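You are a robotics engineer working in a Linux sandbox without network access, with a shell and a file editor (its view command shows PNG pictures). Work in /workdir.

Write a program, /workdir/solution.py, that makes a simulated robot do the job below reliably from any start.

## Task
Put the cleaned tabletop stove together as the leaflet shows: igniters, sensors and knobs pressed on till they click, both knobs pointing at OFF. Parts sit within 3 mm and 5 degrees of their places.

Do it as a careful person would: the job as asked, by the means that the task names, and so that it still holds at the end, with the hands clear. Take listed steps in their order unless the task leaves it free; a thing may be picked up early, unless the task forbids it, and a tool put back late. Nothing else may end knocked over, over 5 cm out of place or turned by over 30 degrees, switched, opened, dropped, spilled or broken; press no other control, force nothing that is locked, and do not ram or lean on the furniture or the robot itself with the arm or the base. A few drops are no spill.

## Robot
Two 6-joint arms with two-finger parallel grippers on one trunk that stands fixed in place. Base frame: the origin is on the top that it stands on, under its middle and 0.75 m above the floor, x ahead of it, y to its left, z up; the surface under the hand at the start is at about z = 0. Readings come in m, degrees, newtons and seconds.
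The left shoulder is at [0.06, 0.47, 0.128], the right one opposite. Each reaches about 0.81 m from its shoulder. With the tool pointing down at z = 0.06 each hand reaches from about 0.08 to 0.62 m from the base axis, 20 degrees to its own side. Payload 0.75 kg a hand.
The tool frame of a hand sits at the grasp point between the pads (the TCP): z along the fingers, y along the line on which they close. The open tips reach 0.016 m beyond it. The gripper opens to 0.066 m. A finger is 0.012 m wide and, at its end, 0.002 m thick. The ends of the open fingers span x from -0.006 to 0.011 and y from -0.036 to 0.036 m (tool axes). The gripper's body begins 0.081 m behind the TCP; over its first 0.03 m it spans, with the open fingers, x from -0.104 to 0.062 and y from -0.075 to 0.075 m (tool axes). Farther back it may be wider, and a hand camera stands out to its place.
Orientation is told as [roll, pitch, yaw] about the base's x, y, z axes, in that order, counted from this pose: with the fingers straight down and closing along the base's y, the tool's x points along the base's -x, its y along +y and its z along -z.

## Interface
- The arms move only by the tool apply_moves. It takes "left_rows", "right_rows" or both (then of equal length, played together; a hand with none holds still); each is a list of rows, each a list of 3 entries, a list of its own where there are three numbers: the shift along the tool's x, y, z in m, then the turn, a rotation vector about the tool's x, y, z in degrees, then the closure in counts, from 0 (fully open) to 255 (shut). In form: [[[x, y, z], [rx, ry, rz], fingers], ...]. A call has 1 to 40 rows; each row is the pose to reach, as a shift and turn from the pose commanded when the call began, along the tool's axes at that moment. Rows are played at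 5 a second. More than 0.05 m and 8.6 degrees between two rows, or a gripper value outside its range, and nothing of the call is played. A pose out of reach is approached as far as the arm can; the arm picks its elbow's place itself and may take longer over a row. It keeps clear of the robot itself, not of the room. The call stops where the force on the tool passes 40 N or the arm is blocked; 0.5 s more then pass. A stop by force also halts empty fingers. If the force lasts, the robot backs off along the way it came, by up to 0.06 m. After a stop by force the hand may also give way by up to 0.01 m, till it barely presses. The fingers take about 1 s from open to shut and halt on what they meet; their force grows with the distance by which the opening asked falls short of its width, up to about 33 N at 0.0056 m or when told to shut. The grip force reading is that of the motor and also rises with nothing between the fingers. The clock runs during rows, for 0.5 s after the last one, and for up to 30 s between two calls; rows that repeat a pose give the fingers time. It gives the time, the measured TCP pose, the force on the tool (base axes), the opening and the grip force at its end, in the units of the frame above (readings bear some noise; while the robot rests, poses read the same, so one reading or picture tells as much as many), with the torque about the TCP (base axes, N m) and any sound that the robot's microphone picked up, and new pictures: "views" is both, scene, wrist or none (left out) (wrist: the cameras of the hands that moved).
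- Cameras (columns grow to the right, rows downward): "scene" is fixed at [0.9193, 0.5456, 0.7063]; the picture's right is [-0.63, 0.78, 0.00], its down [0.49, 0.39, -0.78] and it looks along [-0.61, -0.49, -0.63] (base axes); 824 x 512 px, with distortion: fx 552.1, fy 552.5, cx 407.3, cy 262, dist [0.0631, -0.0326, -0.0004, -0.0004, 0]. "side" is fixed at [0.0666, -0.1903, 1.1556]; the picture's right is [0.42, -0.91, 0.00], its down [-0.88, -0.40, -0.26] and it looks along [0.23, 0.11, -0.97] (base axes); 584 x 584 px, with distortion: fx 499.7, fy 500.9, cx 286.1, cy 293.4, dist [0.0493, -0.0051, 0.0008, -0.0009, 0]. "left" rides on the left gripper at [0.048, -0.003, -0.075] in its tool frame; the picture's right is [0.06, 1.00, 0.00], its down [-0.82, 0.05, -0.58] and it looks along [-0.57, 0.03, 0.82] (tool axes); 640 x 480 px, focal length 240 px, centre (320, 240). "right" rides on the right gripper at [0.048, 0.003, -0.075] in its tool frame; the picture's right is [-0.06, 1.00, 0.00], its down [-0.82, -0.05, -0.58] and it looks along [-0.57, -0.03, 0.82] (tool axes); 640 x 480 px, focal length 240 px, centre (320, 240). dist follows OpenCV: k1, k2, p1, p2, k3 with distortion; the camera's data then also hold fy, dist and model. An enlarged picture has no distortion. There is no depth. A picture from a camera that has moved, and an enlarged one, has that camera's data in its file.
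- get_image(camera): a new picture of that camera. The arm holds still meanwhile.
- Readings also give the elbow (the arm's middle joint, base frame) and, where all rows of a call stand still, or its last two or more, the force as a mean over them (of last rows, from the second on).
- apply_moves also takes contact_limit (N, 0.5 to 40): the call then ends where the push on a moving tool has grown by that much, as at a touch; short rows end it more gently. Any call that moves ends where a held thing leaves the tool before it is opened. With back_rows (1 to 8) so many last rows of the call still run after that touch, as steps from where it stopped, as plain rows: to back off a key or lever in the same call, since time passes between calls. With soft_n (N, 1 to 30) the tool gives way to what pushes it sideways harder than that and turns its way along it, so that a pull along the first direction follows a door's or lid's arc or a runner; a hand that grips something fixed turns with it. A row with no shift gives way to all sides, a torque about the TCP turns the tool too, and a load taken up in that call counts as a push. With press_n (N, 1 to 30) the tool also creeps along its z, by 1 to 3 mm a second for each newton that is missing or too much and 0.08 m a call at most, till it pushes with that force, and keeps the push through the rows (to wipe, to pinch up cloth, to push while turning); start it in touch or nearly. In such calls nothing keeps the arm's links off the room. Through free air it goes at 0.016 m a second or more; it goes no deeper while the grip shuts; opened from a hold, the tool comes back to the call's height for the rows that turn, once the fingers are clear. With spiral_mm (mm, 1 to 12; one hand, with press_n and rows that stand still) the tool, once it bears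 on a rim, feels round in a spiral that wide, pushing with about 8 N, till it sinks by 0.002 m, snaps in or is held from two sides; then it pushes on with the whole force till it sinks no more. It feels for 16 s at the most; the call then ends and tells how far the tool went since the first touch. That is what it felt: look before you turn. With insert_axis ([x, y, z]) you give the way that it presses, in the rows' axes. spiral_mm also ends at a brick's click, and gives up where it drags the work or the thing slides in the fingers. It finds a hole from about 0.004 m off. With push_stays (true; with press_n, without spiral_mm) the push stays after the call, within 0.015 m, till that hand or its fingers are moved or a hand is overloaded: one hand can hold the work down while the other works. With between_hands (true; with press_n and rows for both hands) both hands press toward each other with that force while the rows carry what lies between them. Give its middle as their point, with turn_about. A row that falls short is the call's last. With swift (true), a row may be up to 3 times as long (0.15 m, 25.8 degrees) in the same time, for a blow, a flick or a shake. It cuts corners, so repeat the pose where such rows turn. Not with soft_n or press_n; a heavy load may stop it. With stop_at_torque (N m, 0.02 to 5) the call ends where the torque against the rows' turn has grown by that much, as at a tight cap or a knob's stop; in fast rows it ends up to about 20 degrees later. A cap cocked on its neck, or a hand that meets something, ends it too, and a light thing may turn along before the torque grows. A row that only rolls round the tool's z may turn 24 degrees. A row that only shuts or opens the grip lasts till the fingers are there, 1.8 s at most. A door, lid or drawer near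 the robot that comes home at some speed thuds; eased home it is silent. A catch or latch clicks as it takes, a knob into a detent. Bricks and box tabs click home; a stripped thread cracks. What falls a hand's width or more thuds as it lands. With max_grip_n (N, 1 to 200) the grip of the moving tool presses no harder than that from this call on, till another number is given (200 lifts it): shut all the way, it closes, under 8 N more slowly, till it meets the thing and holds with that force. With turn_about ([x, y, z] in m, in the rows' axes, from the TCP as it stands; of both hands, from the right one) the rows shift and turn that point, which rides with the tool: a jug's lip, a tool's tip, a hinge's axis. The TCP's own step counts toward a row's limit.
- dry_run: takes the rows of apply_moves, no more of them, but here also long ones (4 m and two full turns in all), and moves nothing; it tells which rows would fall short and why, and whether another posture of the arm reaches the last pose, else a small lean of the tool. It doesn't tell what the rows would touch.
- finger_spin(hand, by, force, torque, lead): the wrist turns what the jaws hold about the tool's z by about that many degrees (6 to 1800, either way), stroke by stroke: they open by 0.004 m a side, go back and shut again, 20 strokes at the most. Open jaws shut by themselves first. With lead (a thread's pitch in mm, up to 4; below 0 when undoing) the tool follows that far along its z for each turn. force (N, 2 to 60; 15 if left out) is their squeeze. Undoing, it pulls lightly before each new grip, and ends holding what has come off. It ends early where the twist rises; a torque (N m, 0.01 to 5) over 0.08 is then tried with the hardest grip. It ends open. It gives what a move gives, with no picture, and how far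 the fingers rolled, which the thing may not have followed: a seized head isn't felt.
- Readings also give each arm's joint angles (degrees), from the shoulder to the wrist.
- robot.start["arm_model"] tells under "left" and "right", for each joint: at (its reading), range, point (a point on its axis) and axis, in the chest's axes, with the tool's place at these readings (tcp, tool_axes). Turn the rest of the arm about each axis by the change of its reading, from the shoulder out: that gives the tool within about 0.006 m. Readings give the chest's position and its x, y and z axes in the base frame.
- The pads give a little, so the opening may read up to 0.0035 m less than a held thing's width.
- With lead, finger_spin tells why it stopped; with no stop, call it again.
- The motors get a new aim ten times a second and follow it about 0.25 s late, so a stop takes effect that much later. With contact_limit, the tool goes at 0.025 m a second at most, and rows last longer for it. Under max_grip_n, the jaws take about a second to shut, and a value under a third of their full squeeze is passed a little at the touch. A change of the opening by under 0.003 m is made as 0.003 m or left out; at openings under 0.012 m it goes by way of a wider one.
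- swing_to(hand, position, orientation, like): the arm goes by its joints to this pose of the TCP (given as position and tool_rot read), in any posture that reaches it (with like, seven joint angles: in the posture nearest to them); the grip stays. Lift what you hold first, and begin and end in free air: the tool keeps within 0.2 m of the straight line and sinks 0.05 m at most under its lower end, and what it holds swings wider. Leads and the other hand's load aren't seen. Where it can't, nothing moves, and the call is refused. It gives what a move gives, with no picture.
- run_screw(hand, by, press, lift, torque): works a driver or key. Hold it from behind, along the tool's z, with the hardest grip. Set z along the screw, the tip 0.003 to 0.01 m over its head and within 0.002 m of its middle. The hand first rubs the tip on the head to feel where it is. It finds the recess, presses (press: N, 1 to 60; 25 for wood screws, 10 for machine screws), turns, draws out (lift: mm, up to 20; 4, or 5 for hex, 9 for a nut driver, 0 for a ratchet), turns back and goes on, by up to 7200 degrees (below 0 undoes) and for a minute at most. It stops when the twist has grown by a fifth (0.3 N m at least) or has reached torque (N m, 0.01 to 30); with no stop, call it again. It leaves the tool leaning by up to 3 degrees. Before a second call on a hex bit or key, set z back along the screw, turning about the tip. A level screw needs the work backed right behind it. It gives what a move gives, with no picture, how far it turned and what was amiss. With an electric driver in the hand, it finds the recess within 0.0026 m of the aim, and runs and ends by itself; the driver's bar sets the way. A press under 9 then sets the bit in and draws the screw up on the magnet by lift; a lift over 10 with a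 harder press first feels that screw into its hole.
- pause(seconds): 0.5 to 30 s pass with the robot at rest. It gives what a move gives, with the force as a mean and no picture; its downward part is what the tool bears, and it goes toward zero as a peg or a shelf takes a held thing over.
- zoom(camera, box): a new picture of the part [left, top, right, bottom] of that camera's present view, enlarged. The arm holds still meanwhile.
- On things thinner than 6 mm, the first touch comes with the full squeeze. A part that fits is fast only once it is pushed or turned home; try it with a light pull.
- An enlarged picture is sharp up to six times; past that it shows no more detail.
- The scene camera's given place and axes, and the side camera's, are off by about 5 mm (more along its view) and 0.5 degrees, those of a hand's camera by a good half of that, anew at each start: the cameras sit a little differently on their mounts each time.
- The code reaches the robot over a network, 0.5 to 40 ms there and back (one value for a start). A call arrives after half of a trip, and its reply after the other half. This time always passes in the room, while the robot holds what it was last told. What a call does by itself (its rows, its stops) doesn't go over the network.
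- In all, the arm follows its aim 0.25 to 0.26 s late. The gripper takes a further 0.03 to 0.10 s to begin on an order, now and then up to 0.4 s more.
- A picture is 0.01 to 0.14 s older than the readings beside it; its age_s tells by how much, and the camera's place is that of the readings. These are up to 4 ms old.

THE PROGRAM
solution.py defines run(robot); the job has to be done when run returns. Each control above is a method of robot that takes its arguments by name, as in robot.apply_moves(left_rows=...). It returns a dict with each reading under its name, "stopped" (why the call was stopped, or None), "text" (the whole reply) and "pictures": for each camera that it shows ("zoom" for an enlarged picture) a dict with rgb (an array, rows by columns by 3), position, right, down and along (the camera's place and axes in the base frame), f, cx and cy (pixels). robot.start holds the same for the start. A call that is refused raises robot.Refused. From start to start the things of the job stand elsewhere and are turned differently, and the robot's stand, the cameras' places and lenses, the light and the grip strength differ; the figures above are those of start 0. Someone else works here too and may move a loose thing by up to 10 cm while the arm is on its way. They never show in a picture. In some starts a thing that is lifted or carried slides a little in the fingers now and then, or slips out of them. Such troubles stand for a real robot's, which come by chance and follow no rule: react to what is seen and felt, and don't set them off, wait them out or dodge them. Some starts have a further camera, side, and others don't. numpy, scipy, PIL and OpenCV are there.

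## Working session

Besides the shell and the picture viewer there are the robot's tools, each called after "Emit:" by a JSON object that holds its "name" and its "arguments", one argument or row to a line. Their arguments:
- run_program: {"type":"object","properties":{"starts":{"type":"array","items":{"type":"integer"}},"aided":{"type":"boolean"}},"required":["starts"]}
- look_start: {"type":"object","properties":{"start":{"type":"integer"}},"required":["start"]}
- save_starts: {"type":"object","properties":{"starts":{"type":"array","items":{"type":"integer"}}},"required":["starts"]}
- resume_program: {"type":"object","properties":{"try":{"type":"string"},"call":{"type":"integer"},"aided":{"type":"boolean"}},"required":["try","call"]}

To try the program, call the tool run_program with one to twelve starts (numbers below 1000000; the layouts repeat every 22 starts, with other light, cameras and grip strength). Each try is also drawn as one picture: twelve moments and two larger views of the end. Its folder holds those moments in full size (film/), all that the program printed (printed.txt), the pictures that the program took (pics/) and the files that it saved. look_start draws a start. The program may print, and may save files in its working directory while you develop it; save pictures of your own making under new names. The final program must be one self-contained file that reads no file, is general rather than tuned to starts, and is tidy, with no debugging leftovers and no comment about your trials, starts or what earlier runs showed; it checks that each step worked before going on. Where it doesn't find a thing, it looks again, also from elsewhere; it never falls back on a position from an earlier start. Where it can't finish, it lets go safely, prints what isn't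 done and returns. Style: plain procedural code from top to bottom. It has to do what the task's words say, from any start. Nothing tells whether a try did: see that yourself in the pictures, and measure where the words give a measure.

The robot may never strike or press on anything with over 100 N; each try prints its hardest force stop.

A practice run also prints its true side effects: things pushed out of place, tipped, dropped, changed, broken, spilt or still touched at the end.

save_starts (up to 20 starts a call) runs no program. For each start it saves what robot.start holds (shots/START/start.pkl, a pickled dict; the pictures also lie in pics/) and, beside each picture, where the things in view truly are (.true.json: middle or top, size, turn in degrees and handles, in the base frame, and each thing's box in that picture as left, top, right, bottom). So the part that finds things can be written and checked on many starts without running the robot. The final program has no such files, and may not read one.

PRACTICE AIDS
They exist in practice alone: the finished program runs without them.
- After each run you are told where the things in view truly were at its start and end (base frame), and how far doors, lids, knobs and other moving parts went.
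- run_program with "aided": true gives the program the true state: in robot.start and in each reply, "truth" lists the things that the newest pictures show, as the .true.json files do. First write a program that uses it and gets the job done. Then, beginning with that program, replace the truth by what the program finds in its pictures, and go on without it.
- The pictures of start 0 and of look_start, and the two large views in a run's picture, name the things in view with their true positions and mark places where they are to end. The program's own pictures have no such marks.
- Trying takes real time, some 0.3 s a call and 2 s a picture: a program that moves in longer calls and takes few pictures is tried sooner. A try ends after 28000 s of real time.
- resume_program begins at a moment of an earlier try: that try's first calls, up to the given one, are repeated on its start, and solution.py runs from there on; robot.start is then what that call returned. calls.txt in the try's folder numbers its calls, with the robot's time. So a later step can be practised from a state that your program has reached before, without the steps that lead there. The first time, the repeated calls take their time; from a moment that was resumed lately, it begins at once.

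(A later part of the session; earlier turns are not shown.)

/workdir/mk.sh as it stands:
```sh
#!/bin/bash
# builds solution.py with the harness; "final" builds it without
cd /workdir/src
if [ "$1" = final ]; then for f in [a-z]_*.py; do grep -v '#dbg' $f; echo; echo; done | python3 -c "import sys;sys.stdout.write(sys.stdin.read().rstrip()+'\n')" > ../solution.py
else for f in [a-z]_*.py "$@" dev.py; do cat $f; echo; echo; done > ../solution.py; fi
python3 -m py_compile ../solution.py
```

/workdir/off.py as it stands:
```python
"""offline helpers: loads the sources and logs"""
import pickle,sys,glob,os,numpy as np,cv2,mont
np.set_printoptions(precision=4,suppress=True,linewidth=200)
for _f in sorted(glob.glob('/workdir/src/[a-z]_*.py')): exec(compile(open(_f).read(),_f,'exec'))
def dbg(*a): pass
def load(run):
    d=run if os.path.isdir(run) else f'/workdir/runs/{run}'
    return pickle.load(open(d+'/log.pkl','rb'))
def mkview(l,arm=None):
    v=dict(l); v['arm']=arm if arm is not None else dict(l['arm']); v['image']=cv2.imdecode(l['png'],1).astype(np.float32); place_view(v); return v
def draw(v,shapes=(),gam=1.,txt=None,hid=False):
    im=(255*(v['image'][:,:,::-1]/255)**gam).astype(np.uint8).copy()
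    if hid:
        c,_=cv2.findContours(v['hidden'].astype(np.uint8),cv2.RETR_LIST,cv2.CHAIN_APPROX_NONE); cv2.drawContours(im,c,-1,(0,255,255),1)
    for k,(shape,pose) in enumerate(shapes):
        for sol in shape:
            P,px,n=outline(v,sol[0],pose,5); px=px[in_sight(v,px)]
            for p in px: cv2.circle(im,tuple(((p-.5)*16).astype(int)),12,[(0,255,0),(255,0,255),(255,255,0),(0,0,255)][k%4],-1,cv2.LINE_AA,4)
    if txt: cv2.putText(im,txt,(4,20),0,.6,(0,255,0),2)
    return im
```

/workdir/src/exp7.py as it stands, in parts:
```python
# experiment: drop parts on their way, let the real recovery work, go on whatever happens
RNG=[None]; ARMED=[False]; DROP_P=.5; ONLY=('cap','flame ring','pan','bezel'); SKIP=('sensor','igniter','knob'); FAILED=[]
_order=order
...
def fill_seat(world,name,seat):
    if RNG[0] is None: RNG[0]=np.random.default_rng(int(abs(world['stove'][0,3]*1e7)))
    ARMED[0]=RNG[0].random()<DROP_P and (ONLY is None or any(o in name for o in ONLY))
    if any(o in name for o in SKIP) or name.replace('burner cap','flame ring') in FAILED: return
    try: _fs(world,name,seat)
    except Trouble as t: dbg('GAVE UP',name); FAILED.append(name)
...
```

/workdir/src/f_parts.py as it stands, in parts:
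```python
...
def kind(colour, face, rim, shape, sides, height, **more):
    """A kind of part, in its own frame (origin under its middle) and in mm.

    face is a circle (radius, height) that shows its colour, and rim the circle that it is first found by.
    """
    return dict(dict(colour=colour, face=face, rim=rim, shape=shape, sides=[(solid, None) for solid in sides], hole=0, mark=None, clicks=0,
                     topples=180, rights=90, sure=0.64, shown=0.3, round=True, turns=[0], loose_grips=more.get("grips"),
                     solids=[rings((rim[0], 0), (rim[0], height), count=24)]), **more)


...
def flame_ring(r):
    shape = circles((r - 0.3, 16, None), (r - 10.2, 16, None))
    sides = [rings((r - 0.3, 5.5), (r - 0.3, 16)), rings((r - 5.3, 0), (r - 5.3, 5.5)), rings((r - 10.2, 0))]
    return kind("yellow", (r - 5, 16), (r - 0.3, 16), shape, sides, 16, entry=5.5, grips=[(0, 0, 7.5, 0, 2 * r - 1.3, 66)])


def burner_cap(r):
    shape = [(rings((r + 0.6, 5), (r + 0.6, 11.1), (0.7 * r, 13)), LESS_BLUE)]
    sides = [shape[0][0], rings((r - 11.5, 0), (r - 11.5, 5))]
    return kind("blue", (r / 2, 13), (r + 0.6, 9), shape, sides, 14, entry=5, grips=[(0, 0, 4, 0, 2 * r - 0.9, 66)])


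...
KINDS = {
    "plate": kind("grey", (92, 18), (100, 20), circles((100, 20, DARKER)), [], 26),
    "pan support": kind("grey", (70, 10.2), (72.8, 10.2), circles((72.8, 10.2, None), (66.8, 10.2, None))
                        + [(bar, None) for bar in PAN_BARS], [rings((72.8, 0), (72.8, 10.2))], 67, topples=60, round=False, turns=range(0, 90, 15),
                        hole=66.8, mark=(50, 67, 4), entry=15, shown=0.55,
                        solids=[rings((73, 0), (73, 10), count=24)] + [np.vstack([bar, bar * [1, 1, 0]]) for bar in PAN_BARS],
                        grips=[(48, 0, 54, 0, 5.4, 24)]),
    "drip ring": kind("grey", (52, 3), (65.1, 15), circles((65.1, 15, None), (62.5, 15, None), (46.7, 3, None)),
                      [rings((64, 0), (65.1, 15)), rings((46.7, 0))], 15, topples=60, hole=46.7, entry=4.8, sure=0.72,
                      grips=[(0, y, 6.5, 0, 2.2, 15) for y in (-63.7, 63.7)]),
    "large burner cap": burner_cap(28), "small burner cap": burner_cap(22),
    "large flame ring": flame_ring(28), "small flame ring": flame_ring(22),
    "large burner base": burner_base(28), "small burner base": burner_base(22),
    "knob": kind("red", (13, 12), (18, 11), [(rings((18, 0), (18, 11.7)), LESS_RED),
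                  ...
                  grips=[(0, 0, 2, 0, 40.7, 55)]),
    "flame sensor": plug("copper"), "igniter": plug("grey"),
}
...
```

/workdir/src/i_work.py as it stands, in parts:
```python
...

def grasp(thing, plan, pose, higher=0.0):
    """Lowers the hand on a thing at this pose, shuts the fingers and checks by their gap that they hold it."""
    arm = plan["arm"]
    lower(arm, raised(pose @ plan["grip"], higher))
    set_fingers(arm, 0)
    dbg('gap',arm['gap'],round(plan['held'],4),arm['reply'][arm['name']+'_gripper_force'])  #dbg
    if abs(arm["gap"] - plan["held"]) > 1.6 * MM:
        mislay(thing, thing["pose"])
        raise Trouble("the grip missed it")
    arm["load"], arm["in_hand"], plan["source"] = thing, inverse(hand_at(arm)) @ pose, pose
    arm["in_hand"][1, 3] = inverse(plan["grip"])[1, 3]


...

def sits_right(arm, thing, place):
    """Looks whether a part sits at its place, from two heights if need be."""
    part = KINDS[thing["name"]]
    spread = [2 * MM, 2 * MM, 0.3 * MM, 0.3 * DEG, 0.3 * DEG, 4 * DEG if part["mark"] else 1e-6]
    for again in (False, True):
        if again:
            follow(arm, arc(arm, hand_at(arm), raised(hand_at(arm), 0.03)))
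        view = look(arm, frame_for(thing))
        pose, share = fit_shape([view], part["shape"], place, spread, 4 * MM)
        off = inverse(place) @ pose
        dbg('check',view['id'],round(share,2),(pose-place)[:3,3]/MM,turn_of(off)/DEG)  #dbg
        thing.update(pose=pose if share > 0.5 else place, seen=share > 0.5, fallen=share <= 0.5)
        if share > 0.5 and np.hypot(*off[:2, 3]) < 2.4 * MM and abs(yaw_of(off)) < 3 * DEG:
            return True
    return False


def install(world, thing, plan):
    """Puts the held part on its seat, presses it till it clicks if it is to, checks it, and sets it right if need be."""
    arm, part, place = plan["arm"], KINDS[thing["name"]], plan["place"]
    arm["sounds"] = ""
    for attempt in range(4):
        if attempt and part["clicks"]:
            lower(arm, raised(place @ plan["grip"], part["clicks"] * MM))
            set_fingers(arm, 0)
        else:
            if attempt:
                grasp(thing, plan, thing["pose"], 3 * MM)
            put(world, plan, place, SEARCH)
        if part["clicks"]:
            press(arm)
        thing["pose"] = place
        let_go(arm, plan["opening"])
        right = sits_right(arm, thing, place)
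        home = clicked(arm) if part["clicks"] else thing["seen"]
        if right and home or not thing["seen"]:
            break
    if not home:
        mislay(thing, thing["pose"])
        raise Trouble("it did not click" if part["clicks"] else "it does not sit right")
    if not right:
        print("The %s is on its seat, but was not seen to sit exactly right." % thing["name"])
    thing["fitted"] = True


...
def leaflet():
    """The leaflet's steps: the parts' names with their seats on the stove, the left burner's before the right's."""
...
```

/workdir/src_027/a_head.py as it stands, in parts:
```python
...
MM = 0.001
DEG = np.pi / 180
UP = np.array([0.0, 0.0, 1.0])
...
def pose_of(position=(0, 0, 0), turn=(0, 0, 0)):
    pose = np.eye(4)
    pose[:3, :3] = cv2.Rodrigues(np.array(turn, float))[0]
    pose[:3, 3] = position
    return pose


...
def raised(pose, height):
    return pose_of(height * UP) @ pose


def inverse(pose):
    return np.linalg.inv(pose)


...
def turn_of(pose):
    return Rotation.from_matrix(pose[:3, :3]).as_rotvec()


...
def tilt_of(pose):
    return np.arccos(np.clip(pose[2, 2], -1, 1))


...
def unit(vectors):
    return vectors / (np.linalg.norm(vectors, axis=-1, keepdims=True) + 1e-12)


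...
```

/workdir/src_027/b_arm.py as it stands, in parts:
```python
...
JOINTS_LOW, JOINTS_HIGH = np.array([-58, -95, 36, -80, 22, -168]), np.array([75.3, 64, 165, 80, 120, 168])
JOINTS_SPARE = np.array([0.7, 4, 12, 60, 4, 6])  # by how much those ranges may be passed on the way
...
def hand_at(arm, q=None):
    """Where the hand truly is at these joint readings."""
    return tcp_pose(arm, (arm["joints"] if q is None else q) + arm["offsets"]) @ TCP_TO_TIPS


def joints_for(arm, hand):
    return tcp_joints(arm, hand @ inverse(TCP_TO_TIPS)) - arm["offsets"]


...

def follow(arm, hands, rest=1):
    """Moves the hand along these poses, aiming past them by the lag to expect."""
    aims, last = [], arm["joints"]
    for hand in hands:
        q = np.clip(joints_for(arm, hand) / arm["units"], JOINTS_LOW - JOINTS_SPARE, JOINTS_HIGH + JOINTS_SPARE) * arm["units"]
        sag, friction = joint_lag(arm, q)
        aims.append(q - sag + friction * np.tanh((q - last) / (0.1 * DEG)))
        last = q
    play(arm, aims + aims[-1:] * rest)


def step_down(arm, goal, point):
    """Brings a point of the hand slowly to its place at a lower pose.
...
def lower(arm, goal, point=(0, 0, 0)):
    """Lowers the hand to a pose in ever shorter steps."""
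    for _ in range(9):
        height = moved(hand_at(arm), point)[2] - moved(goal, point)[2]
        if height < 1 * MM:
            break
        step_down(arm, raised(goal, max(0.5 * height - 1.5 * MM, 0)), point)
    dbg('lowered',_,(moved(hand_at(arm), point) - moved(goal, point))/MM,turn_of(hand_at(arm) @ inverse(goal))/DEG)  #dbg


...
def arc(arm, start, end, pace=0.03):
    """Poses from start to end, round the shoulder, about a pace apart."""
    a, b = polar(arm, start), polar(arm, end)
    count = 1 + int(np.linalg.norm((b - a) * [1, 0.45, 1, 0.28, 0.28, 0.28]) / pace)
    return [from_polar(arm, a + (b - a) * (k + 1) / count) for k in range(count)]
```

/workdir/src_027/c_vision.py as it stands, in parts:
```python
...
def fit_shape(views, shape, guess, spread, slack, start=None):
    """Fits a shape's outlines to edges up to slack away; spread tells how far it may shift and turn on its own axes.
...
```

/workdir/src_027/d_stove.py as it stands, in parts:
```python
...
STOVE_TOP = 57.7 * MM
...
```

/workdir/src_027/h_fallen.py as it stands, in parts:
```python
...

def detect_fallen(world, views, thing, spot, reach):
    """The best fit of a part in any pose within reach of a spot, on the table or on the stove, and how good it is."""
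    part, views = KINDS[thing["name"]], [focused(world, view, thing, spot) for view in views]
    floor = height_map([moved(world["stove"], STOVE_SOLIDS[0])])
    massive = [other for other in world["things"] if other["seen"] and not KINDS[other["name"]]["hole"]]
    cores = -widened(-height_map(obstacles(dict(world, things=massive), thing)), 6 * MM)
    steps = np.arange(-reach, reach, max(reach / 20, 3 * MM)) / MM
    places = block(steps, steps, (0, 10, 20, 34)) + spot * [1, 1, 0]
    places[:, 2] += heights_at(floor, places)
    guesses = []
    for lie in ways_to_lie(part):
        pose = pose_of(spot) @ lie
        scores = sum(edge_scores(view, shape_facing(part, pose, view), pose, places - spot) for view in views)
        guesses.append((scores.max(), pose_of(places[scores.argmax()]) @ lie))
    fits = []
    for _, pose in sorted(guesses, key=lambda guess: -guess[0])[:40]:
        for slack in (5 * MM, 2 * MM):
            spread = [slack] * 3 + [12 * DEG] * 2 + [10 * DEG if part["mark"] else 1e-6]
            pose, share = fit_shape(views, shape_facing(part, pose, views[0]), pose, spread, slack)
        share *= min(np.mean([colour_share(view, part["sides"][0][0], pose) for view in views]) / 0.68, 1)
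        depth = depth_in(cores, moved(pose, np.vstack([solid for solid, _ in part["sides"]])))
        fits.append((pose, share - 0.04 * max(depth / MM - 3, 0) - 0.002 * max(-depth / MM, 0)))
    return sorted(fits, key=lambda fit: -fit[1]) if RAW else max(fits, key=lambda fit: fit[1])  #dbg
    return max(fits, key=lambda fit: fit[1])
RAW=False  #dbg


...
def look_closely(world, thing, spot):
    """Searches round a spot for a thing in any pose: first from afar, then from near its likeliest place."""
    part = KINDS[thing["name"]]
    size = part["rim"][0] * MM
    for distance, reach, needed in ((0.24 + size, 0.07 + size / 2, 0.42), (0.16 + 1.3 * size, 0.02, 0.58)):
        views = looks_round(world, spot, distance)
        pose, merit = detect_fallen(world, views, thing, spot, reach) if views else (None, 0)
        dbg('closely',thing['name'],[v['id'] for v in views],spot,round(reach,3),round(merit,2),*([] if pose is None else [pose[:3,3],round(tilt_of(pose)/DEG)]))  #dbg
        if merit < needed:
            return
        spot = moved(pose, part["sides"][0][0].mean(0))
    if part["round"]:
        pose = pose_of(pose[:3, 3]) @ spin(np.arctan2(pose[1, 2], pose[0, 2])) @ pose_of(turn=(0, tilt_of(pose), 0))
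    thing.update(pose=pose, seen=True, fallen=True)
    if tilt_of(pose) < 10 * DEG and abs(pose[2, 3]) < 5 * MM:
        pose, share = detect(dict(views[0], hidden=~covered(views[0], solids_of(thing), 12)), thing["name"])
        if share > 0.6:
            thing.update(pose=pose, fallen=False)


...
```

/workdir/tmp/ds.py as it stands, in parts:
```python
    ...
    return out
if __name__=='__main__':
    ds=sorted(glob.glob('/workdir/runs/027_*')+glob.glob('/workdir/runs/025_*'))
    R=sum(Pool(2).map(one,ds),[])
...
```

View /workdir/tmp/a.png

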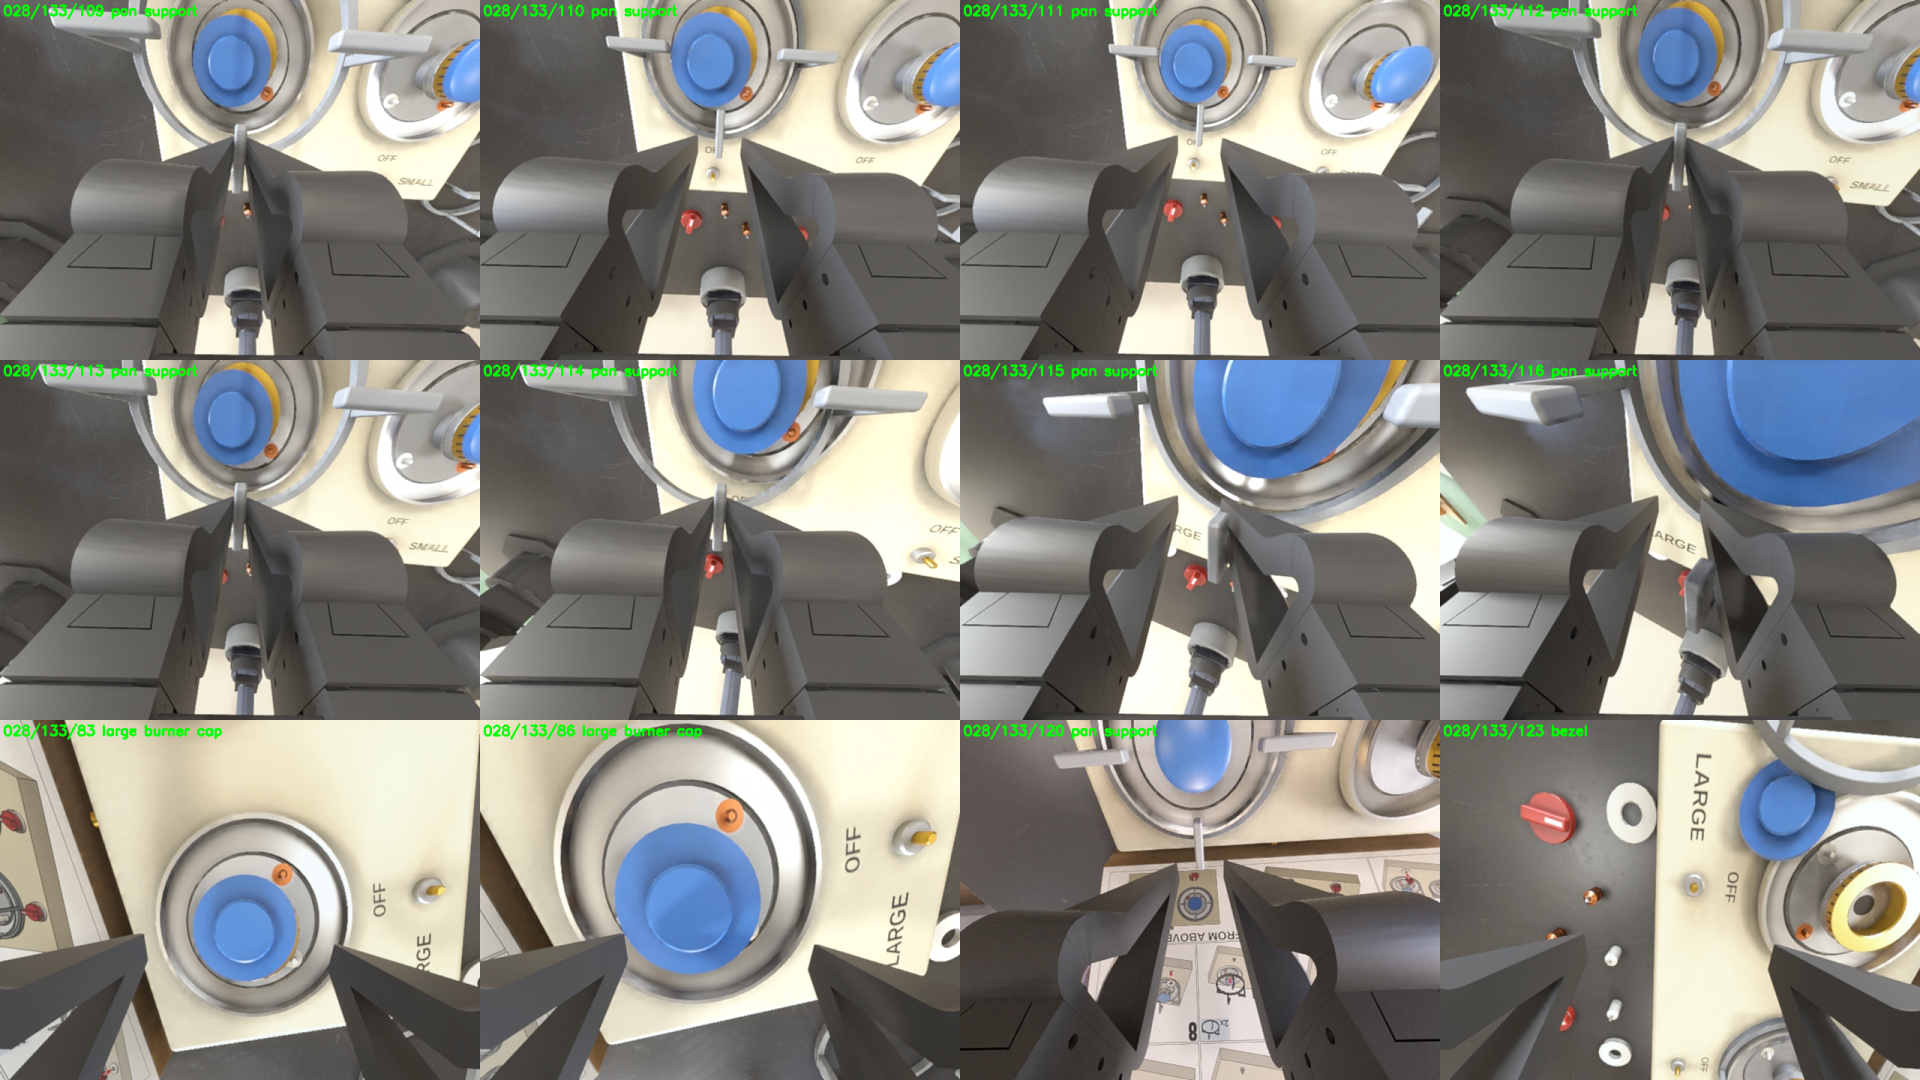

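```bash
cd /workdir; cat > tmp/absent.py <<'E'
import sys; sys.path.insert(0,'/workdir')
from off import *
import collections
from multiprocessing import Pool
NEXT={'flame sensor':['drip ring'],'igniter':['drip ring'],'drip ring':['large burner base','small burner base'],'large burner base':['large flame ring'],'small burner base':['small flame ring'],'large flame ring':['large burner cap','pan support'],'small flame ring':['small burner cap','pan support'],'large burner cap':['pan support'],'small burner cap':['pan support'],'bezel':['knob'],'pan support':[]}
def one(d):
    L=load(d); out=[]; S=dict((n,s) for n,s in leaflet())
    for l in L['views']:
        if l['caller']!='sits_right': continue
        v=mkview(l); h=v['hand'][:3,3]
        for name,present in [(l['tag'],1)]+[(n,0) for n in NEXT.get(l['tag'],[])]:
            part=KINDS[name]; seat=min((l['stove']@s for s in S[name]),key=lambda s:np.linalg.norm(s[:2,3]-h[:2]))
            if np.linalg.norm(seat[:2,3]-h[:2])>.08: continue
            spread = [2 * MM, 2 * MM, 0.3 * MM, 0.3 * DEG, 0.3 * DEG, 4 * DEG if part["mark"] else 1e-6]
            pose,share=fit_shape([v],part['shape'],seat,spread,4*MM)
            out.append((name.replace('large ','').replace('small ',''),present,round(float(share),2)))
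    return out
if __name__=='__main__':
    ds=sorted(glob.glob('/workdir/runs/027_*')+glob.glob('/workdir/runs/025_*')+glob.glob('/workdir/runs/028_*'))
    R=sum(Pool(2).map(one,ds),[])
    for name in sorted(set(r[0] for r in R)):
        print(name,'present low',sorted(r[2] for r in R if r[:2]==(name,1))[:8],'absent high',sorted(r[2] for r in R if r[:2]==(name,0))[-8:])
E
python3 tmp/absent.py; grep -l ", 180)\]\|, 17[0-9])" runs/*/dbg.txt; grep -B1 -h ", 180)\]\|, 17[0-9])" runs/02[2-6]*/dbg.txt | cut -c1-150 | head -40
```

```text
bezel present low [0.85, 0.9, 0.9, 0.92, 0.93, 0.94, 0.94, 0.95] absent high []
burner base present low [0.81, 0.82, 0.82, 0.83, 0.83, 0.83, 0.84, 0.85] absent high [0.35, 0.35, 0.36, 0.36, 0.37, 0.37, 0.38, 0.38]
burner cap present low [0.82, 0.85, 0.85, 0.88, 0.89, 0.91, 0.91, 0.92] absent high [0.14, 0.15, 0.16, 0.17, 0.21, 0.22, 0.24, 0.24]
drip ring present low [0.7, 0.76, 0.79, 0.81, 0.81, 0.82, 0.82, 0.83] absent high [0.26, 0.26, 0.26, 0.26, 0.27, 0.27, 0.32, 0.37]
flame ring present low [0.71, 0.74, 0.78, 0.82, 0.82, 0.84, 0.86, 0.86] absent high [0.32, 0.33, 0.34, 0.34, 0.35, 0.35, 0.36, 0.38]
flame sensor present low [0.65, 0.7, 0.72, 0.73, 0.73, 0.73, 0.74, 0.75] absent high []
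igniter present low [0.75, 0.76, 0.78, 0.8, 0.8, 0.81, 0.83, 0.83] absent high []
knob present low [0.86, 0.86, 0.86, 0.86, 0.87, 0.88, 0.89, 0.89] absent high [0.12, 0.13, 0.13, 0.13, 0.14, 0.16, 0.17, 0.17]
pan support present low [0.38, 0.61, 0.63, 0.65, 0.65, 0.66, 0.68, 0.68] absent high [0.33, 0.35, 0.39, 0.4, 0.41, 0.41, 0.42, 0.44]
runs/025_start93/dbg.txt
runs/028_start133/dbg.txt
runs/028_start135/dbg.txt
376 closely small flame ring [74, 75, 76] [ 0.374 -0.493  0.002] 0.02 0.49 [ 0.374 -0.492 -0.008] 2
376   truth False [([0.375, -0.494, 0.008], 180)]
376 closely small flame ring [] [ 0.425 -0.477  0.03 ] 0.081 0
376   truth False [([0.375, -0.494, 0.008], 180)]
--
388 closely small flame ring [80, 81, 82] [ 0.374 -0.493  0.003] 0.02 0.65 [ 0.374 -0.492 -0.008] 2
388   truth True [([0.375, -0.494, 0.008], 180)]
```

```bash
cd /workdir; cat tmp/ff.py | head -40; cat > tmp/flip.py <<'E'
import sys; sys.path.insert(0,'/workdir')
from off import *
from multiprocessing import Pool
import re
def one(a):
    d,name,ids,pos,truth=a
    L=load(d); views=[mkview(L['views'][i]) for i in ids]; l=L['views'][ids[0]]
    world=dict(stove=l['stove'],things=l['things'],arms=[]); thing=[t for t in l['things'] if t['name']==name][0]; part=KINDS[name]
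    pose,merit=detect_fallen(world,views,thing,pos,.02)
    middle=pose_of((0,0,(part['sides'][0][0][:,2].min()+part['sides'][0][0][:,2].max())/2 if 'ring' in name else 8*MM))
    up,down=sorted((pose,pose@middle@pose_of(turn=(np.pi,0,0))@inverse(middle)),key=tilt_of)
    sp=[1*MM]*3+[2*DEG]*2+[1e-6]
    return (d[-14:],name,truth,round(merit,2),round(tilt_of(pose)/DEG),'foot',round(fit_shape(views,part['sides'][1:2],down,sp,2*MM)[1],2),'down',round(fit_shape(views,part['sides'],down,[2*MM]*3+[4*DEG]*2+[1e-6],2*MM)[1],2),np.round(down[:3,3],4))
if __name__=='__main__':
    A=[]
    for d in sorted(glob.glob('/workdir/runs/028_*')+glob.glob('/workdir/runs/027_start11[26]')+glob.glob('/workdir/runs/025_*')):
        T=open(d+'/dbg.txt').read().split('\n')
        for k,t in enumerate(T):
            m=re.match(r'\d+ closely (.*(?:cap|flame ring)) \[([\d, ]+)\] \[(.*?)\] 0.02 ',t)
            if m: A.append((d,m.group(1),eval('['+m.group(2)+']'),np.array(m.group(3).split(),float),T[k+1].split(')')[0][-4:] if 'truth' in T[k+1] else '?'))
    for r in Pool(2).map(one,A): print(*r)
E
time python3 tmp/flip.py
```

```text
import sys,time; sys.path.insert(0,'/workdir')
from off import *
import off; off.RAW=True
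cases=[(23,55,'large burner base'),(38,63,'small burner base'),(26,62,'large burner base'),(26,68,'small burner base'),(26,74,'large flame ring'),(26,229,'knob'),(23,49,'drip ring'),(25,54,'drip ring'),(26,209,'pan support'),(22,30,'flame sensor'),(26,38,'igniter'),(31,41,'igniter'),(39,29,'flame sensor'),(39,35,'igniter'),(39,41,'igniter'),(25,68,'large flame ring'),(26,28,'flame sensor'),(31,47,'igniter'),(31,69,'large burner base'),(26,84,'large burner cap')]
if len(sys.argv)>1: cases=[cases[int(a)] for a in sys.argv[1:]]
ims=[]; rng=np.random.default_rng(0)
for s,i,n in cases:
    L=load('021_start%d'%s); T=[t for t in L['views'][i-1]['truth'] if t['name'].replace('stove ','')==n]; t=max(T,key=lambda t:t['tilt']+t['centre'][2]*(-1 if (s,i)==(31,47) else 1)-(100 if (s,i)==(31,47) and t['tilt'] else 0)); c=np.array(t['centre'])
    views=[mkview(L['views'][k]) for k in(i-2,i)]
    if not all(in_sight(v,project(v,c+.03*np.array([[1,1,0],[-1,-1,0],[1,-1,0],[-1,1,0]]))).all() for v in views) or n in('drip ring','pan support'): views=[mkview(L['views'][k]) for k in(i-3,i-1)]
    l=L['views'][i]; world=dict(stove=l['stove'],things=l['things']); t0=time.time()
    fits=detect_fallen(world,views,dict(name=n),np.array([*(c[:2]+rng.normal(0,.02,2)),.04]),.07+KINDS[n]['rim'][0]*MM/2)
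    H=KINDS[n]['solids'][0][:,2].max() if n!='pan support' else .067
    mid=lambda p: moved(p,(0,0,H/2))
    out=[];
    for p,sh in fits:
        sc=0
        if not any(np.linalg.norm(mid(p)-mid(q))<.004 and p[:3,2]@q[:3,2]>.95 for q,_,_ in out): out.append((p,sh,sc))
    print(s,i,n,'tilt',t['tilt'],'%.1fs'%(time.time()-t0),' | '.join('%.2f %.0f d%s t%d'%(sh,sc,np.round((mid(p)-c)/MM).astype(int),tilt_of(p)/DEG) for p,sh,sc in out[:3]),flush=True)
    v=views[0]; p=project(v,c); R=int(v['f']*(.1 if n in('drip ring','pan support') else .05)/np.linalg.norm(v['camera'][:3,3]-c)); k=300/(2*R)
    z=dict(v,image=cv2.warpAffine(v['image'],np.array([[k,0,150-k*p[0]+k/2-.5],[0,k,150-k*p[1]+k/2-.5]]),(300,300),flags=cv2.INTER_CUBIC).clip(0,255),f=v['f']*k,centre=(v['centre']-p)*k+150); place_view(z)
    ims.append(draw(z,[(shape_facing(KINDS[n],q,v),q) for q,_,_ in out[:1]],1,'%d/%d %.2f'%(s,i,out[0][1])))
mont.montage(ims,'tmp/a.png',5,300)
ns/025_start92 large flame ring ], 0 0.8 1 foot 0.07 down 0.35 [0.3242 0.3934 0.02  ]
ns/025_start93 small flame ring  180 0.5 178 foot 0.7 down 0.52 [ 0.3736 -0.4924  0.0131]
ns/025_start93 small flame ring  180 0.62 179 foot 0.78 down 0.63 [ 0.3739 -0.4923  0.0133]
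s/027_start112 small burner cap ? 0.77 1 foot 0.03 down 0.55 [ 0.4442 -0.1448  0.1122]
s/027_start112 small burner cap ? 0.7 5 foot 0.09 down 0.5 [ 0.5214 -0.4793  0.0279]
s/027_start112 small burner cap ? 0.79 4 foot 0.09 down 0.55 [ 0.5202 -0.4795  0.0279]
s/027_start112 small burner cap ? 0.85 3 foot 0.11 down 0.57 [ 0.5192 -0.4796  0.0279]
s/027_start112 small burner cap ? 0.87 3 foot 0.1 down 0.64 [ 0.5159 -0.4793  0.0277]
s/027_start112 small burner cap ? 0.86 3 foot 0.09 down 0.58 [ 0.5147 -0.4791  0.028 ]
s/027_start112 small burner cap ? 0.89 1 foot 0.11 down 0.56 [ 0.521  -0.4799  0.0281]
s/027_start112 small burner cap ? 0.85 4 foot 0.09 down 0.58 [ 0.5211 -0.479   0.0278]
s/027_start116 large flame ring ? 0.77 1 foot 0.07 down 0.37 [0.379  0.2394 0.0213]
s/028_start132 large burner cap ], 0 0.78 1 foot 0.11 down 0.57 [0.4295 0.0314 0.1118]
s/028_start132 large burner cap ], 0 0.9 2 foot 0.02 down 0.52 [0.4613 0.2395 0.0165]
s/028_start133 small flame ring ], 0 0.81 1 foot 0.08 down 0.36 [ 0.4096 -0.3563  0.021 ]
s/028_start133 large burner cap  180 0.8 1 foot 0.58 down 0.63 [0.2618 0.373  0.0139]
s/028_start133 large burner cap  180 0.96 1 foot 0.58 down 0.72 [0.4612 0.2401 0.013 ]
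s/028_start135 small flame ring ], 0 0.64 2 foot 0.07 down 0.39 [ 0.421  -0.2509  0.1053]
s/028_start135 small flame ring ], 0 0.74 1 foot 0.07 down 0.35 [ 0.4988 -0.4801  0.0205]
s/028_start135 large burner cap  180 0.65 174 foot 0.64 down 0.65 [0.2395 0.395  0.013 ]
s/028_start135 large burner cap ], 0 0.78 2 foot 0.02 down 0.45 [0.239  0.3121 0.0167]
s/028_start135 small burner cap ], 0 0.73 2 foot 0.07 down 0.54 [ 0.422  -0.251   0.1107]
s/028_start135 small burner cap ], 0 0.86 2 foot 0.07 down 0.56 [ 0.4599 -0.4795  0.0157]
s/028_start137 small flame ring ], 0 0.77 1 foot 0.07 down 0.35 [ 0.4583 -0.3686  0.0201]
s/028_start137 small burner cap ], 0 0.91 0 foot 0.04 down 0.59 [ 0.4751 -0.2781  0.0154]
real	0m50.046s
user	1m36.149s
sys	0m0.892s
```

```bash
cd /workdir; python3 - <<'E'
p='src/h_fallen.py'; s=open(p).read()
s=s.replace('''    return sorted(fits, key=lambda fit: -fit[1]) if RAW else max(fits, key=lambda fit: fit[1])  #dbg
    return max(fits, key=lambda fit: fit[1])
RAW=False  #dbg
''','''    return which_side_up(views, part, *max(fits, key=lambda fit: fit[1]))
''')
s=s.replace('''def detect_fallen(''','''def which_side_up(views, part, pose, merit):
    """Settles whether a flat part with a foot lies upright or upside down, by whether that foot shows."""
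    if not part["middle"] or abs(pose[2, 2]) < 0.7:
        return pose, merit
    flipped = pose @ pose_of(2 * part["middle"] * MM * UP, (np.pi, 0, 0))
    upright, over = sorted((pose, flipped), key=tilt_of)
    share = fit_shape(views, part["sides"][1:2], over, [1 * MM] * 3 + [2 * DEG] * 2 + [1e-6], 2 * MM)[1]
    return (over, max(merit, share) if merit > 0.4 else merit) if share > 0.3 else (upright, merit)


def detect_fallen(''')
s=s.replace('if tilt_of(pose) < 10 * DEG and abs(pose[2, 3]) < 5 * MM:','if tilt_of(pose) < 10 * DEG and pose[2, 3] < 2.5 * MM:')
open(p,'w').write(s)
p='src/f_parts.py'; s=open(p).read()
s=s.replace('topples=180, rights=90,','topples=180, rights=90, middle=0,')
s=s.replace('shape, sides, 16, entry=5.5,','shape, sides, 16, entry=5.5, middle=10.75,')
s=s.replace('shape, sides, 14, entry=5,','shape, sides, 14, entry=5, middle=8,')
open(p,'w').write(s)
p='src/b_arm.py'; s=open(p).read()
s=s.replace('''def follow(arm, hands, rest=1):''','''def joints_near(arm, hand):
    """Joint angles for a pose; if it is too far off, the hand leans outward about its fingertips."""
    low, high = JOINTS_LOW - JOINTS_SPARE, JOINTS_HIGH + JOINTS_SPARE
    about = pose_of(hand[:3, 3])
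    axis = np.cross(unit((hand[:3, 3] - arm["shoulder"]) * [1, 1, 0]), UP)
    for lean in np.arange(0, 30, 0.5) * DEG:
        q = joints_for(arm, about @ pose_of(turn=lean * axis) @ inverse(about) @ hand) / arm["units"]
        if q[2] > low[2]:
            break
    return np.clip(q, low, high) * arm["units"]


def follow(arm, hands, rest=1):''')
s=s.replace('''        q = np.clip(joints_for(arm, hand) / arm["units"], JOINTS_LOW - JOINTS_SPARE, JOINTS_HIGH + JOINTS_SPARE) * arm["units"]
        sag,''','''        q = joints_near(arm, hand)
        sag,''')
s=s.replace('''    """Lowers the hand to a pose in ever shorter steps."""''','''    """Lowers the hand to a pose in ever shorter steps; a stretched arm first has to take its shoulder back."""''')
s=s.replace('''        step_down(arm, raised(goal, max(0.5 * height - 1.5 * MM, 0)), point)
''','''        halfway = raised(goal, max(0.5 * height - 1.5 * MM, 0))
        if height > 18 * MM and joints_for(arm, halfway)[1] < arm["joints"][1] - 1 * DEG:
            dbg('shoulder back',height,(joints_for(arm, halfway)-arm['joints'])/DEG)  #dbg
            follow(arm, arc(arm, hand_at(arm), halfway, 0.01))
        else:
            step_down(arm, halfway, point)
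''')
open(p,'w').write(s)
p='src/i_work.py'; s=open(p).read()
s=s.replace('''def grasp(thing, plan, pose, higher=0.0):
    """Lowers the hand on a thing at this pose, shuts the fingers and checks by their gap that they hold it."""
    arm = plan["arm"]
    lower(arm, raised(pose @ plan["grip"], higher))
''','''def grasp(thing, plan, pose):
    """Lowers the hand on a thing at this pose, shuts the fingers and checks by their gap that they hold it.

    On a burner it grips higher, so as to leave the part beneath alone.
    """
    arm = plan["arm"]
    lower(arm, raised(pose @ plan["grip"], 3 * MM if pose[2, 3] > STOVE_TOP + 20 * MM else 0))
''')
s=s.replace('grasp(thing, plan, thing["pose"], 3 * MM)','grasp(thing, plan, thing["pose"])')
open(p,'w').write(s)
E
cat > tmp/jn.py <<'E'
import sys; sys.path.insert(0,'/workdir')
from off import *
L=load('028_start133'); arm=dict(L['views'][110]['arm']); print(arm['offsets']/DEG)
h0=hand_at(arm,[m for m in L['moves'] if m['call']==505][0]['joints'])
for dz in (0,.03,.05,.08,.1,.13,.16):
    h=raised(h0,dz); q=joints_near(arm,h); g=hand_at(arm,q)
    print(dz,np.round(q/DEG,1),np.round((g-h)[:3,3]/MM,1),np.round(turn_of(g@inverse(h))/DEG,1))
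E
python3 tmp/jn.py
python3 - <<'E'
import sys; sys.path.insert(0,'/workdir')
from off import *
# how often would the normal flow take the shoulder back?
import re,collections
C=collections.Counter()
for d in sorted(glob.glob('/workdir/runs/027_*')):
    for l in open(d+'/dbg.txt'):
        if ' lowered ' in l:
            g=[np.array(x.split(),float) for x in re.findall(r'\[([-\d. e]*?)\]',l)]
            C[int(np.linalg.norm(g[1][:2]))]+=1
print(sorted(C.items()))
E
```

```text
[-1.1186  0.1774 -0.4013  1.8937 -0.8136  1.1387]
0 [-55.6  36.2  55.7   4.1  85.7 121.7] [ 0. -0.  0.] [-0. -0.  0.]
0.03 [-55.6  36.4  49.6   4.1  91.5 122.3] [0. 0. 0.] [-0. -0.  0.]
0.05 [-55.6  37.1  44.5   4.1  95.9 122.8] [ 0.  0. -0.] [ 0.  0. -0.]
0.08 [-55.6  39.8  33.8   4.3 103.9 123.6] [ 0.  0. -0.] [-0.  0.  0.]
0.1 [-55.6  41.5  26.6   4.5 108.3 124.1] [0. 0. 0.] [-0.8 -0.6  0. ]
0.13 [-55.7  38.5  26.4   4.7 107.  124. ] [0. 0. 0.] [-4.4 -3.2 -0. ]
0.16 [-55.8  36.6  24.4   4.9 106.5 123.9] [-0. -0.  0.] [-8.1 -5.9  0. ]
[(0, 266), (1, 27), (2, 7), (3, 1)]
```

```bash
cd /workdir; python3 - <<'E'
p='src/exp7.py'; s=open(p).read()
s=s.replace("DROP_P=.5; ONLY=('cap','flame ring','pan','bezel')","DROP_P=.55; ONLY=('large','pan','drip')")
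s=s.replace("    if any(o in name for o in SKIP)","    FUSSY[0]=RNG[0].random()<.3\n    if any(o in name for o in SKIP)")
s+='''FUSSY=[False]; _sr=sits_right
def sits_right(arm,thing,place):
    r=_sr(arm,thing,place)
    if FUSSY[0] and r:
        FUSSY[0]=False; dbg('FUSSY'); follow(arm, arc(arm, hand_at(arm), raised(hand_at(arm), 0.03))); return False
    return r
'''
open(p,'w').write(s)
E
./mk.sh exp7.py
```

```text
(no output)
```

Emit:
{"name": "run_program", "arguments": {
  "starts": [134,136,138,139,155],
  "aided": true
}}

```text
start 134: the program ran to its end; ended at 1198 s after 552 calls; force stops 0; side effects: none; picture: runs/029_start134/film.png
truly, at the start (base frame, m): drip ring middle [0.531, 0.245, 0.008], turned -90.0 degrees; large burner base middle [0.218, 0.376, 0.014], turned -113.0 degrees; large flame ring middle [0.344, 0.271, 0.008], turned -109.0 degrees; large burner cap middle [0.347, 0.501, 0.007], turned -97.0 degrees; pan support middle [0.201, 0.236, 0.034], turned -89.0 degrees; knob bezel middle [0.142, 0.023, 0.004], turned -89.0 degrees; drip ring middle [0.508, -0.352, 0.008], turned -86.0 degrees; small burner base middle [0.241, -0.505, 0.014], turned -103.0 degrees; small flame ring middle [0.37, -0.488, 0.008], turned -118.0 degrees; small burner cap middle [0.48, -0.462, 0.007], turned -87.0 degrees; pan support middle [0.291, -0.36, 0.034], turned -93.0 degrees; knob bezel middle [0.167, -0.239, 0.004], turned -59.0 degrees; igniter middle [0.239, -0.027, 0.017], turned -164.0 degrees; flame sensor middle [0.195, 0.011, 0.017], turned -166.0 degrees; stove knob middle [0.213, 0.069, 0.013], turned -117.0 degrees; igniter middle [0.256, -0.121, 0.017], turned 171.0 degrees
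truly, at the end (base frame, m): drip ring middle [0.429, 0.036, 0.066], turned -63.0 degrees; large burner base middle [0.428, 0.037, 0.077], turned 142.0 degrees; large flame ring middle [0.428, 0.037, 0.093], turned -154.0 degrees; large burner cap middle [0.428, 0.037, 0.102], turned -156.0 degrees; pan support middle [0.271, 0.132, 0.064], turned -12.0 degrees; knob bezel middle [0.31, 0.036, 0.062], turned 31.0 degrees; drip ring middle [0.428, -0.147, 0.066], turned -87.0 degrees; small burner base middle [0.428, -0.147, 0.077], turned -27.0 degrees; small flame ring middle [0.428, -0.147, 0.093], turned -88.0 degrees; small burner cap middle [0.428, -0.147, 0.102], turned -71.0 degrees; pan support middle [0.291, -0.36, 0.034], turned -93.0 degrees; knob bezel middle [0.31, -0.147, 0.062], turned -103.0 degrees; igniter middle [0.239, -0.027, 0.017], turned -164.0 degrees; flame sensor middle [0.195, 0.011, 0.017], turned -166.0 degrees; stove knob middle [0.213, 0.069, 0.013], turned -117.0 degrees; igniter middle [0.256, -0.121, 0.017], turned 171.0 degrees
drip ring: the held thing left the tool
large burner base: the held thing left the tool
pan support: the held thing left the tool
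The stove is put together.

start 136: the program ran to its end; ended at 1687 s after 776 calls; force stops 0; side effects: none; picture: runs/029_start136/film.png
truly, at the start (base frame, m): drip ring middle [0.465, 0.233, 0.008], turned -90.0 degrees; large burner base middle [0.17, 0.273, 0.014], turned -74.0 degrees; large flame ring middle [0.327, 0.391, 0.008], turned -84.0 degrees; large burner cap middle [0.271, 0.476, 0.007], turned -72.0 degrees; pan support middle [0.307, 0.241, 0.034], turned -91.0 degrees; knob bezel middle [0.146, 0.042, 0.004], turned -69.0 degrees; drip ring middle [0.508, -0.367, 0.008], turned -102.0 degrees; small burner base middle [0.163, -0.352, 0.014], turned -115.0 degrees; small flame ring middle [0.335, -0.487, 0.008], turned -97.0 degrees; small burner cap middle [0.488, -0.492, 0.007], turned -89.0 degrees; pan support middle [0.285, -0.347, 0.034], turned -86.0 degrees; knob bezel middle [0.21, -0.224, 0.004], turned -99.0 degrees; igniter middle [0.232, -0.023, 0.017], turned 169.0 degrees; flame sensor middle [0.184, -0.027, 0.017], turned -179.0 degrees; stove knob middle [0.223, 0.06, 0.013], turned -159.0 degrees; igniter middle [0.257, -0.126, 0.017], turned -165.0 degrees
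truly, at the end (base frame, m): drip ring middle [0.428, 0.037, 0.066], turned -2.0 degrees; large burner base middle [0.428, 0.036, 0.077], turned -47.0 degrees; large flame ring middle [0.428, 0.036, 0.093], turned -114.0 degrees; large burner cap middle [0.428, 0.036, 0.102], turned -117.0 degrees; pan support middle [0.428, 0.036, 0.092], turned 0.0 degrees; knob bezel middle [0.31, 0.037, 0.062], turned -174.0 degrees; drip ring middle [0.427, -0.147, 0.066], turned -69.0 degrees; small burner base middle [0.428, -0.147, 0.077], turned -128.0 degrees; small flame ring middle [0.428, -0.147, 0.093], turned -35.0 degrees; small burner cap middle [0.429, -0.146, 0.102], turned -12.0 degrees; pan support middle [0.428, -0.147, 0.092], turned 0.0 degrees; knob bezel middle [0.31, -0.148, 0.062], turned -161.0 degrees; igniter middle [0.232, -0.023, 0.017], turned 169.0 degrees; flame sensor middle [0.184, -0.027, 0.017], turned -179.0 degrees; stove knob middle [0.223, 0.06, 0.013], turned -159.0 degrees; igniter middle [0.257, -0.126, 0.017], turned -165.0 degrees
drip ring: the held thing left the tool
drip ring: the held thing left the tool
large burner base: the held thing left the tool
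pan support: the held thing left the tool
pan support: the held thing left the tool
The stove is put together.

start 138: the program ran to its end; ended at 1001 s after 540 calls; force stops 0; side effects: none; picture: runs/029_start138/film.png
truly, at the start (base frame, m): drip ring middle [0.465, 0.15, 0.008], turned -78.0 degrees; large burner base middle [0.159, 0.274, 0.014], turned -80.0 degrees; large flame ring middle [0.336, 0.265, 0.008], turned -90.0 degrees; large burner cap middle [0.325, 0.345, 0.007], turned -113.0 degrees; pan support middle [0.278, 0.138, 0.034], turned -94.0 degrees; knob bezel middle [0.182, 0.016, 0.004], turned -97.0 degrees; drip ring middle [0.433, -0.428, 0.008], turned -92.0 degrees; small burner base middle [0.175, -0.597, 0.014], turned -106.0 degrees; small flame ring middle [0.372, -0.604, 0.008], turned -96.0 degrees; small burner cap middle [0.454, -0.55, 0.007], turned -93.0 degrees; pan support middle [0.271, -0.455, 0.034], turned -88.0 degrees; knob bezel middle [0.184, -0.333, 0.004], turned -81.0 degrees; igniter middle [0.251, -0.12, 0.017], turned 177.0 degrees; flame sensor middle [0.189, -0.16, 0.017], turned -172.0 degrees; stove knob middle [0.22, -0.056, 0.013], turned -95.0 degrees; igniter middle [0.235, -0.176, 0.017], turned -179.0 degrees
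truly, at the end (base frame, m): drip ring middle [0.427, -0.063, 0.066], turned -61.0 degrees; large burner base middle [0.428, -0.064, 0.077], turned -20.0 degrees; large flame ring middle [0.428, -0.064, 0.093], turned -31.0 degrees; large burner cap middle [0.428, -0.065, 0.102], turned -109.0 degrees; pan support middle [0.426, -0.063, 0.092], turned -180.0 degrees; knob bezel middle [0.309, -0.063, 0.062], turned -172.0 degrees; drip ring middle [0.428, -0.247, 0.066], turned -138.0 degrees; small burner base middle [0.428, -0.247, 0.077], turned -26.0 degrees; small flame ring middle [0.429, -0.247, 0.093], turned -66.0 degrees; small burner cap middle [0.428, -0.247, 0.102], turned -78.0 degrees; pan support middle [0.428, -0.248, 0.092], turned -90.0 degrees; knob bezel middle [0.31, -0.247, 0.062], turned -141.0 degrees; igniter middle [0.251, -0.12, 0.017], turned 177.0 degrees; flame sensor middle [0.189, -0.16, 0.017], turned -172.0 degrees; stove knob middle [0.22, -0.056, 0.013], turned -95.0 degrees; igniter middle [0.235, -0.176, 0.017], turned -179.0 degrees
drip ring: the held thing left the tool
large burner cap: the held thing left the tool
pan support: the held thing left the tool
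The stove is put together.

start 139: the program ran to its end; ended at 1050 s after 571 calls; force stops 0; side effects: none; picture: runs/029_start139/film.png
truly, at the start (base frame, m): drip ring middle [0.505, 0.203, 0.008], turned -81.0 degrees; large burner base middle [0.142, 0.191, 0.014], turned -56.0 degrees; large flame ring middle [0.325, 0.318, 0.008], turned -96.0 degrees; large burner cap middle [0.302, 0.424, 0.007], turned -101.0 degrees; pan support middle [0.306, 0.195, 0.034], turned -89.0 degrees; knob bezel middle [0.143, 0.046, 0.004], turned -79.0 degrees; drip ring middle [0.491, -0.403, 0.008], turned -82.0 degrees; small burner base middle [0.19, -0.554, 0.014], turned -73.0 degrees; small flame ring middle [0.335, -0.551, 0.008], turned -88.0 degrees; small burner cap middle [0.506, -0.547, 0.007], turned -105.0 degrees; pan support middle [0.261, -0.409, 0.034], turned -92.0 degrees; knob bezel middle [0.225, -0.288, 0.004], turned -75.0 degrees; igniter middle [0.192, -0.03, 0.017], turned -172.0 degrees; flame sensor middle [0.17, -0.098, 0.017], turned -154.0 degrees; stove knob middle [0.221, 0.017, 0.013], turned -118.0 degrees; igniter middle [0.227, -0.082, 0.017], turned 153.0 degrees
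truly, at the end (base frame, m): drip ring middle [0.429, -0.013, 0.066], turned -125.0 degrees; large burner base middle [0.428, -0.013, 0.077], turned -68.0 degrees; large flame ring middle [0.428, -0.014, 0.093], turned -96.0 degrees; large burner cap middle [0.428, -0.014, 0.102], turned -40.0 degrees; pan support middle [0.43, -0.013, 0.092], turned 0.0 degrees; knob bezel middle [0.31, -0.014, 0.062], turned -20.0 degrees; drip ring middle [0.428, -0.197, 0.066], turned -33.0 degrees; small burner base middle [0.428, -0.197, 0.077], turned 1.0 degrees; small flame ring middle [0.428, -0.197, 0.093], turned -13.0 degrees; small burner cap middle [0.427, -0.197, 0.102], turned -61.0 degrees; pan support middle [0.428, -0.197, 0.092], turned -90.0 degrees; knob bezel middle [0.31, -0.198, 0.062], turned -90.0 degrees; igniter middle [0.192, -0.03, 0.017], turned -172.0 degrees; flame sensor middle [0.17, -0.098, 0.017], turned -154.0 degrees; stove knob middle [0.221, 0.017, 0.013], turned -118.0 degrees; igniter middle [0.227, -0.082, 0.017], turned 153.0 degrees
drip ring: the held thing left the tool
large burner base: the held thing left the tool
large burner cap: the held thing left the tool
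The stove is put together.

start 155: the program ran to its end; ended at 1202 s after 548 calls; force stops 0; side effects: none; picture: runs/029_start155/film.png
truly, at the start (base frame, m): drip ring middle [0.515, 0.246, 0.008], turned -101.0 degrees; large burner base middle [0.241, 0.37, 0.014], turned -92.0 degrees; large flame ring middle [0.337, 0.4, 0.008], turned -72.0 degrees; large burner cap middle [0.209, 0.449, 0.007], turned -77.0 degrees; pan support middle [0.27, 0.238, 0.034], turned -94.0 degrees; knob bezel middle [0.226, 0.131, 0.004], turned -89.0 degrees; drip ring middle [0.558, -0.351, 0.008], turned -93.0 degrees; small burner base middle [0.331, -0.475, 0.014], turned -60.0 degrees; small flame ring middle [0.412, -0.354, 0.008], turned -108.0 degrees; small burner cap middle [0.458, -0.509, 0.007], turned -92.0 degrees; pan support middle [0.295, -0.343, 0.034], turned -90.0 degrees; knob bezel middle [0.227, -0.186, 0.004], turned -70.0 degrees; igniter middle [0.231, -0.113, 0.017], turned -144.0 degrees; flame sensor middle [0.218, 0.013, 0.017], turned -150.0 degrees; stove knob middle [0.186, 0.072, 0.013], turned -102.0 degrees; igniter middle [0.234, -0.045, 0.017], turned 144.0 degrees
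truly, at the end (base frame, m): drip ring middle [0.427, 0.037, 0.066], turned -7.0 degrees; large burner base middle [0.428, 0.037, 0.077], turned -79.0 degrees; large flame ring middle [0.428, 0.036, 0.093], turned -103.0 degrees; large burner cap middle [0.428, 0.036, 0.102], turned 117.0 degrees; pan support middle [0.132, 0.192, 0.061], turned -164.0 degrees; knob bezel middle [0.31, 0.036, 0.062], turned -12.0 degrees; drip ring middle [0.428, -0.147, 0.066], turned -81.0 degrees; small burner base middle [0.428, -0.147, 0.077], turned 14.0 degrees; small flame ring middle [0.428, -0.148, 0.093], turned -49.0 degrees; small burner cap middle [0.427, -0.148, 0.102], turned -61.0 degrees; pan support middle [0.295, -0.343, 0.034], turned -90.0 degrees; knob bezel middle [0.31, -0.147, 0.062], turned -11.0 degrees; igniter middle [0.231, -0.113, 0.017], turned -144.0 degrees; flame sensor middle [0.218, 0.013, 0.017], turned -150.0 degrees; stove knob middle [0.186, 0.072, 0.013], turned -102.0 degrees; igniter middle [0.234, -0.045, 0.017], turned 144.0 degrees
drip ring: the held thing left the tool
large burner base: the held thing left the tool
pan support: the held thing left the tool
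The stove is put together.
```

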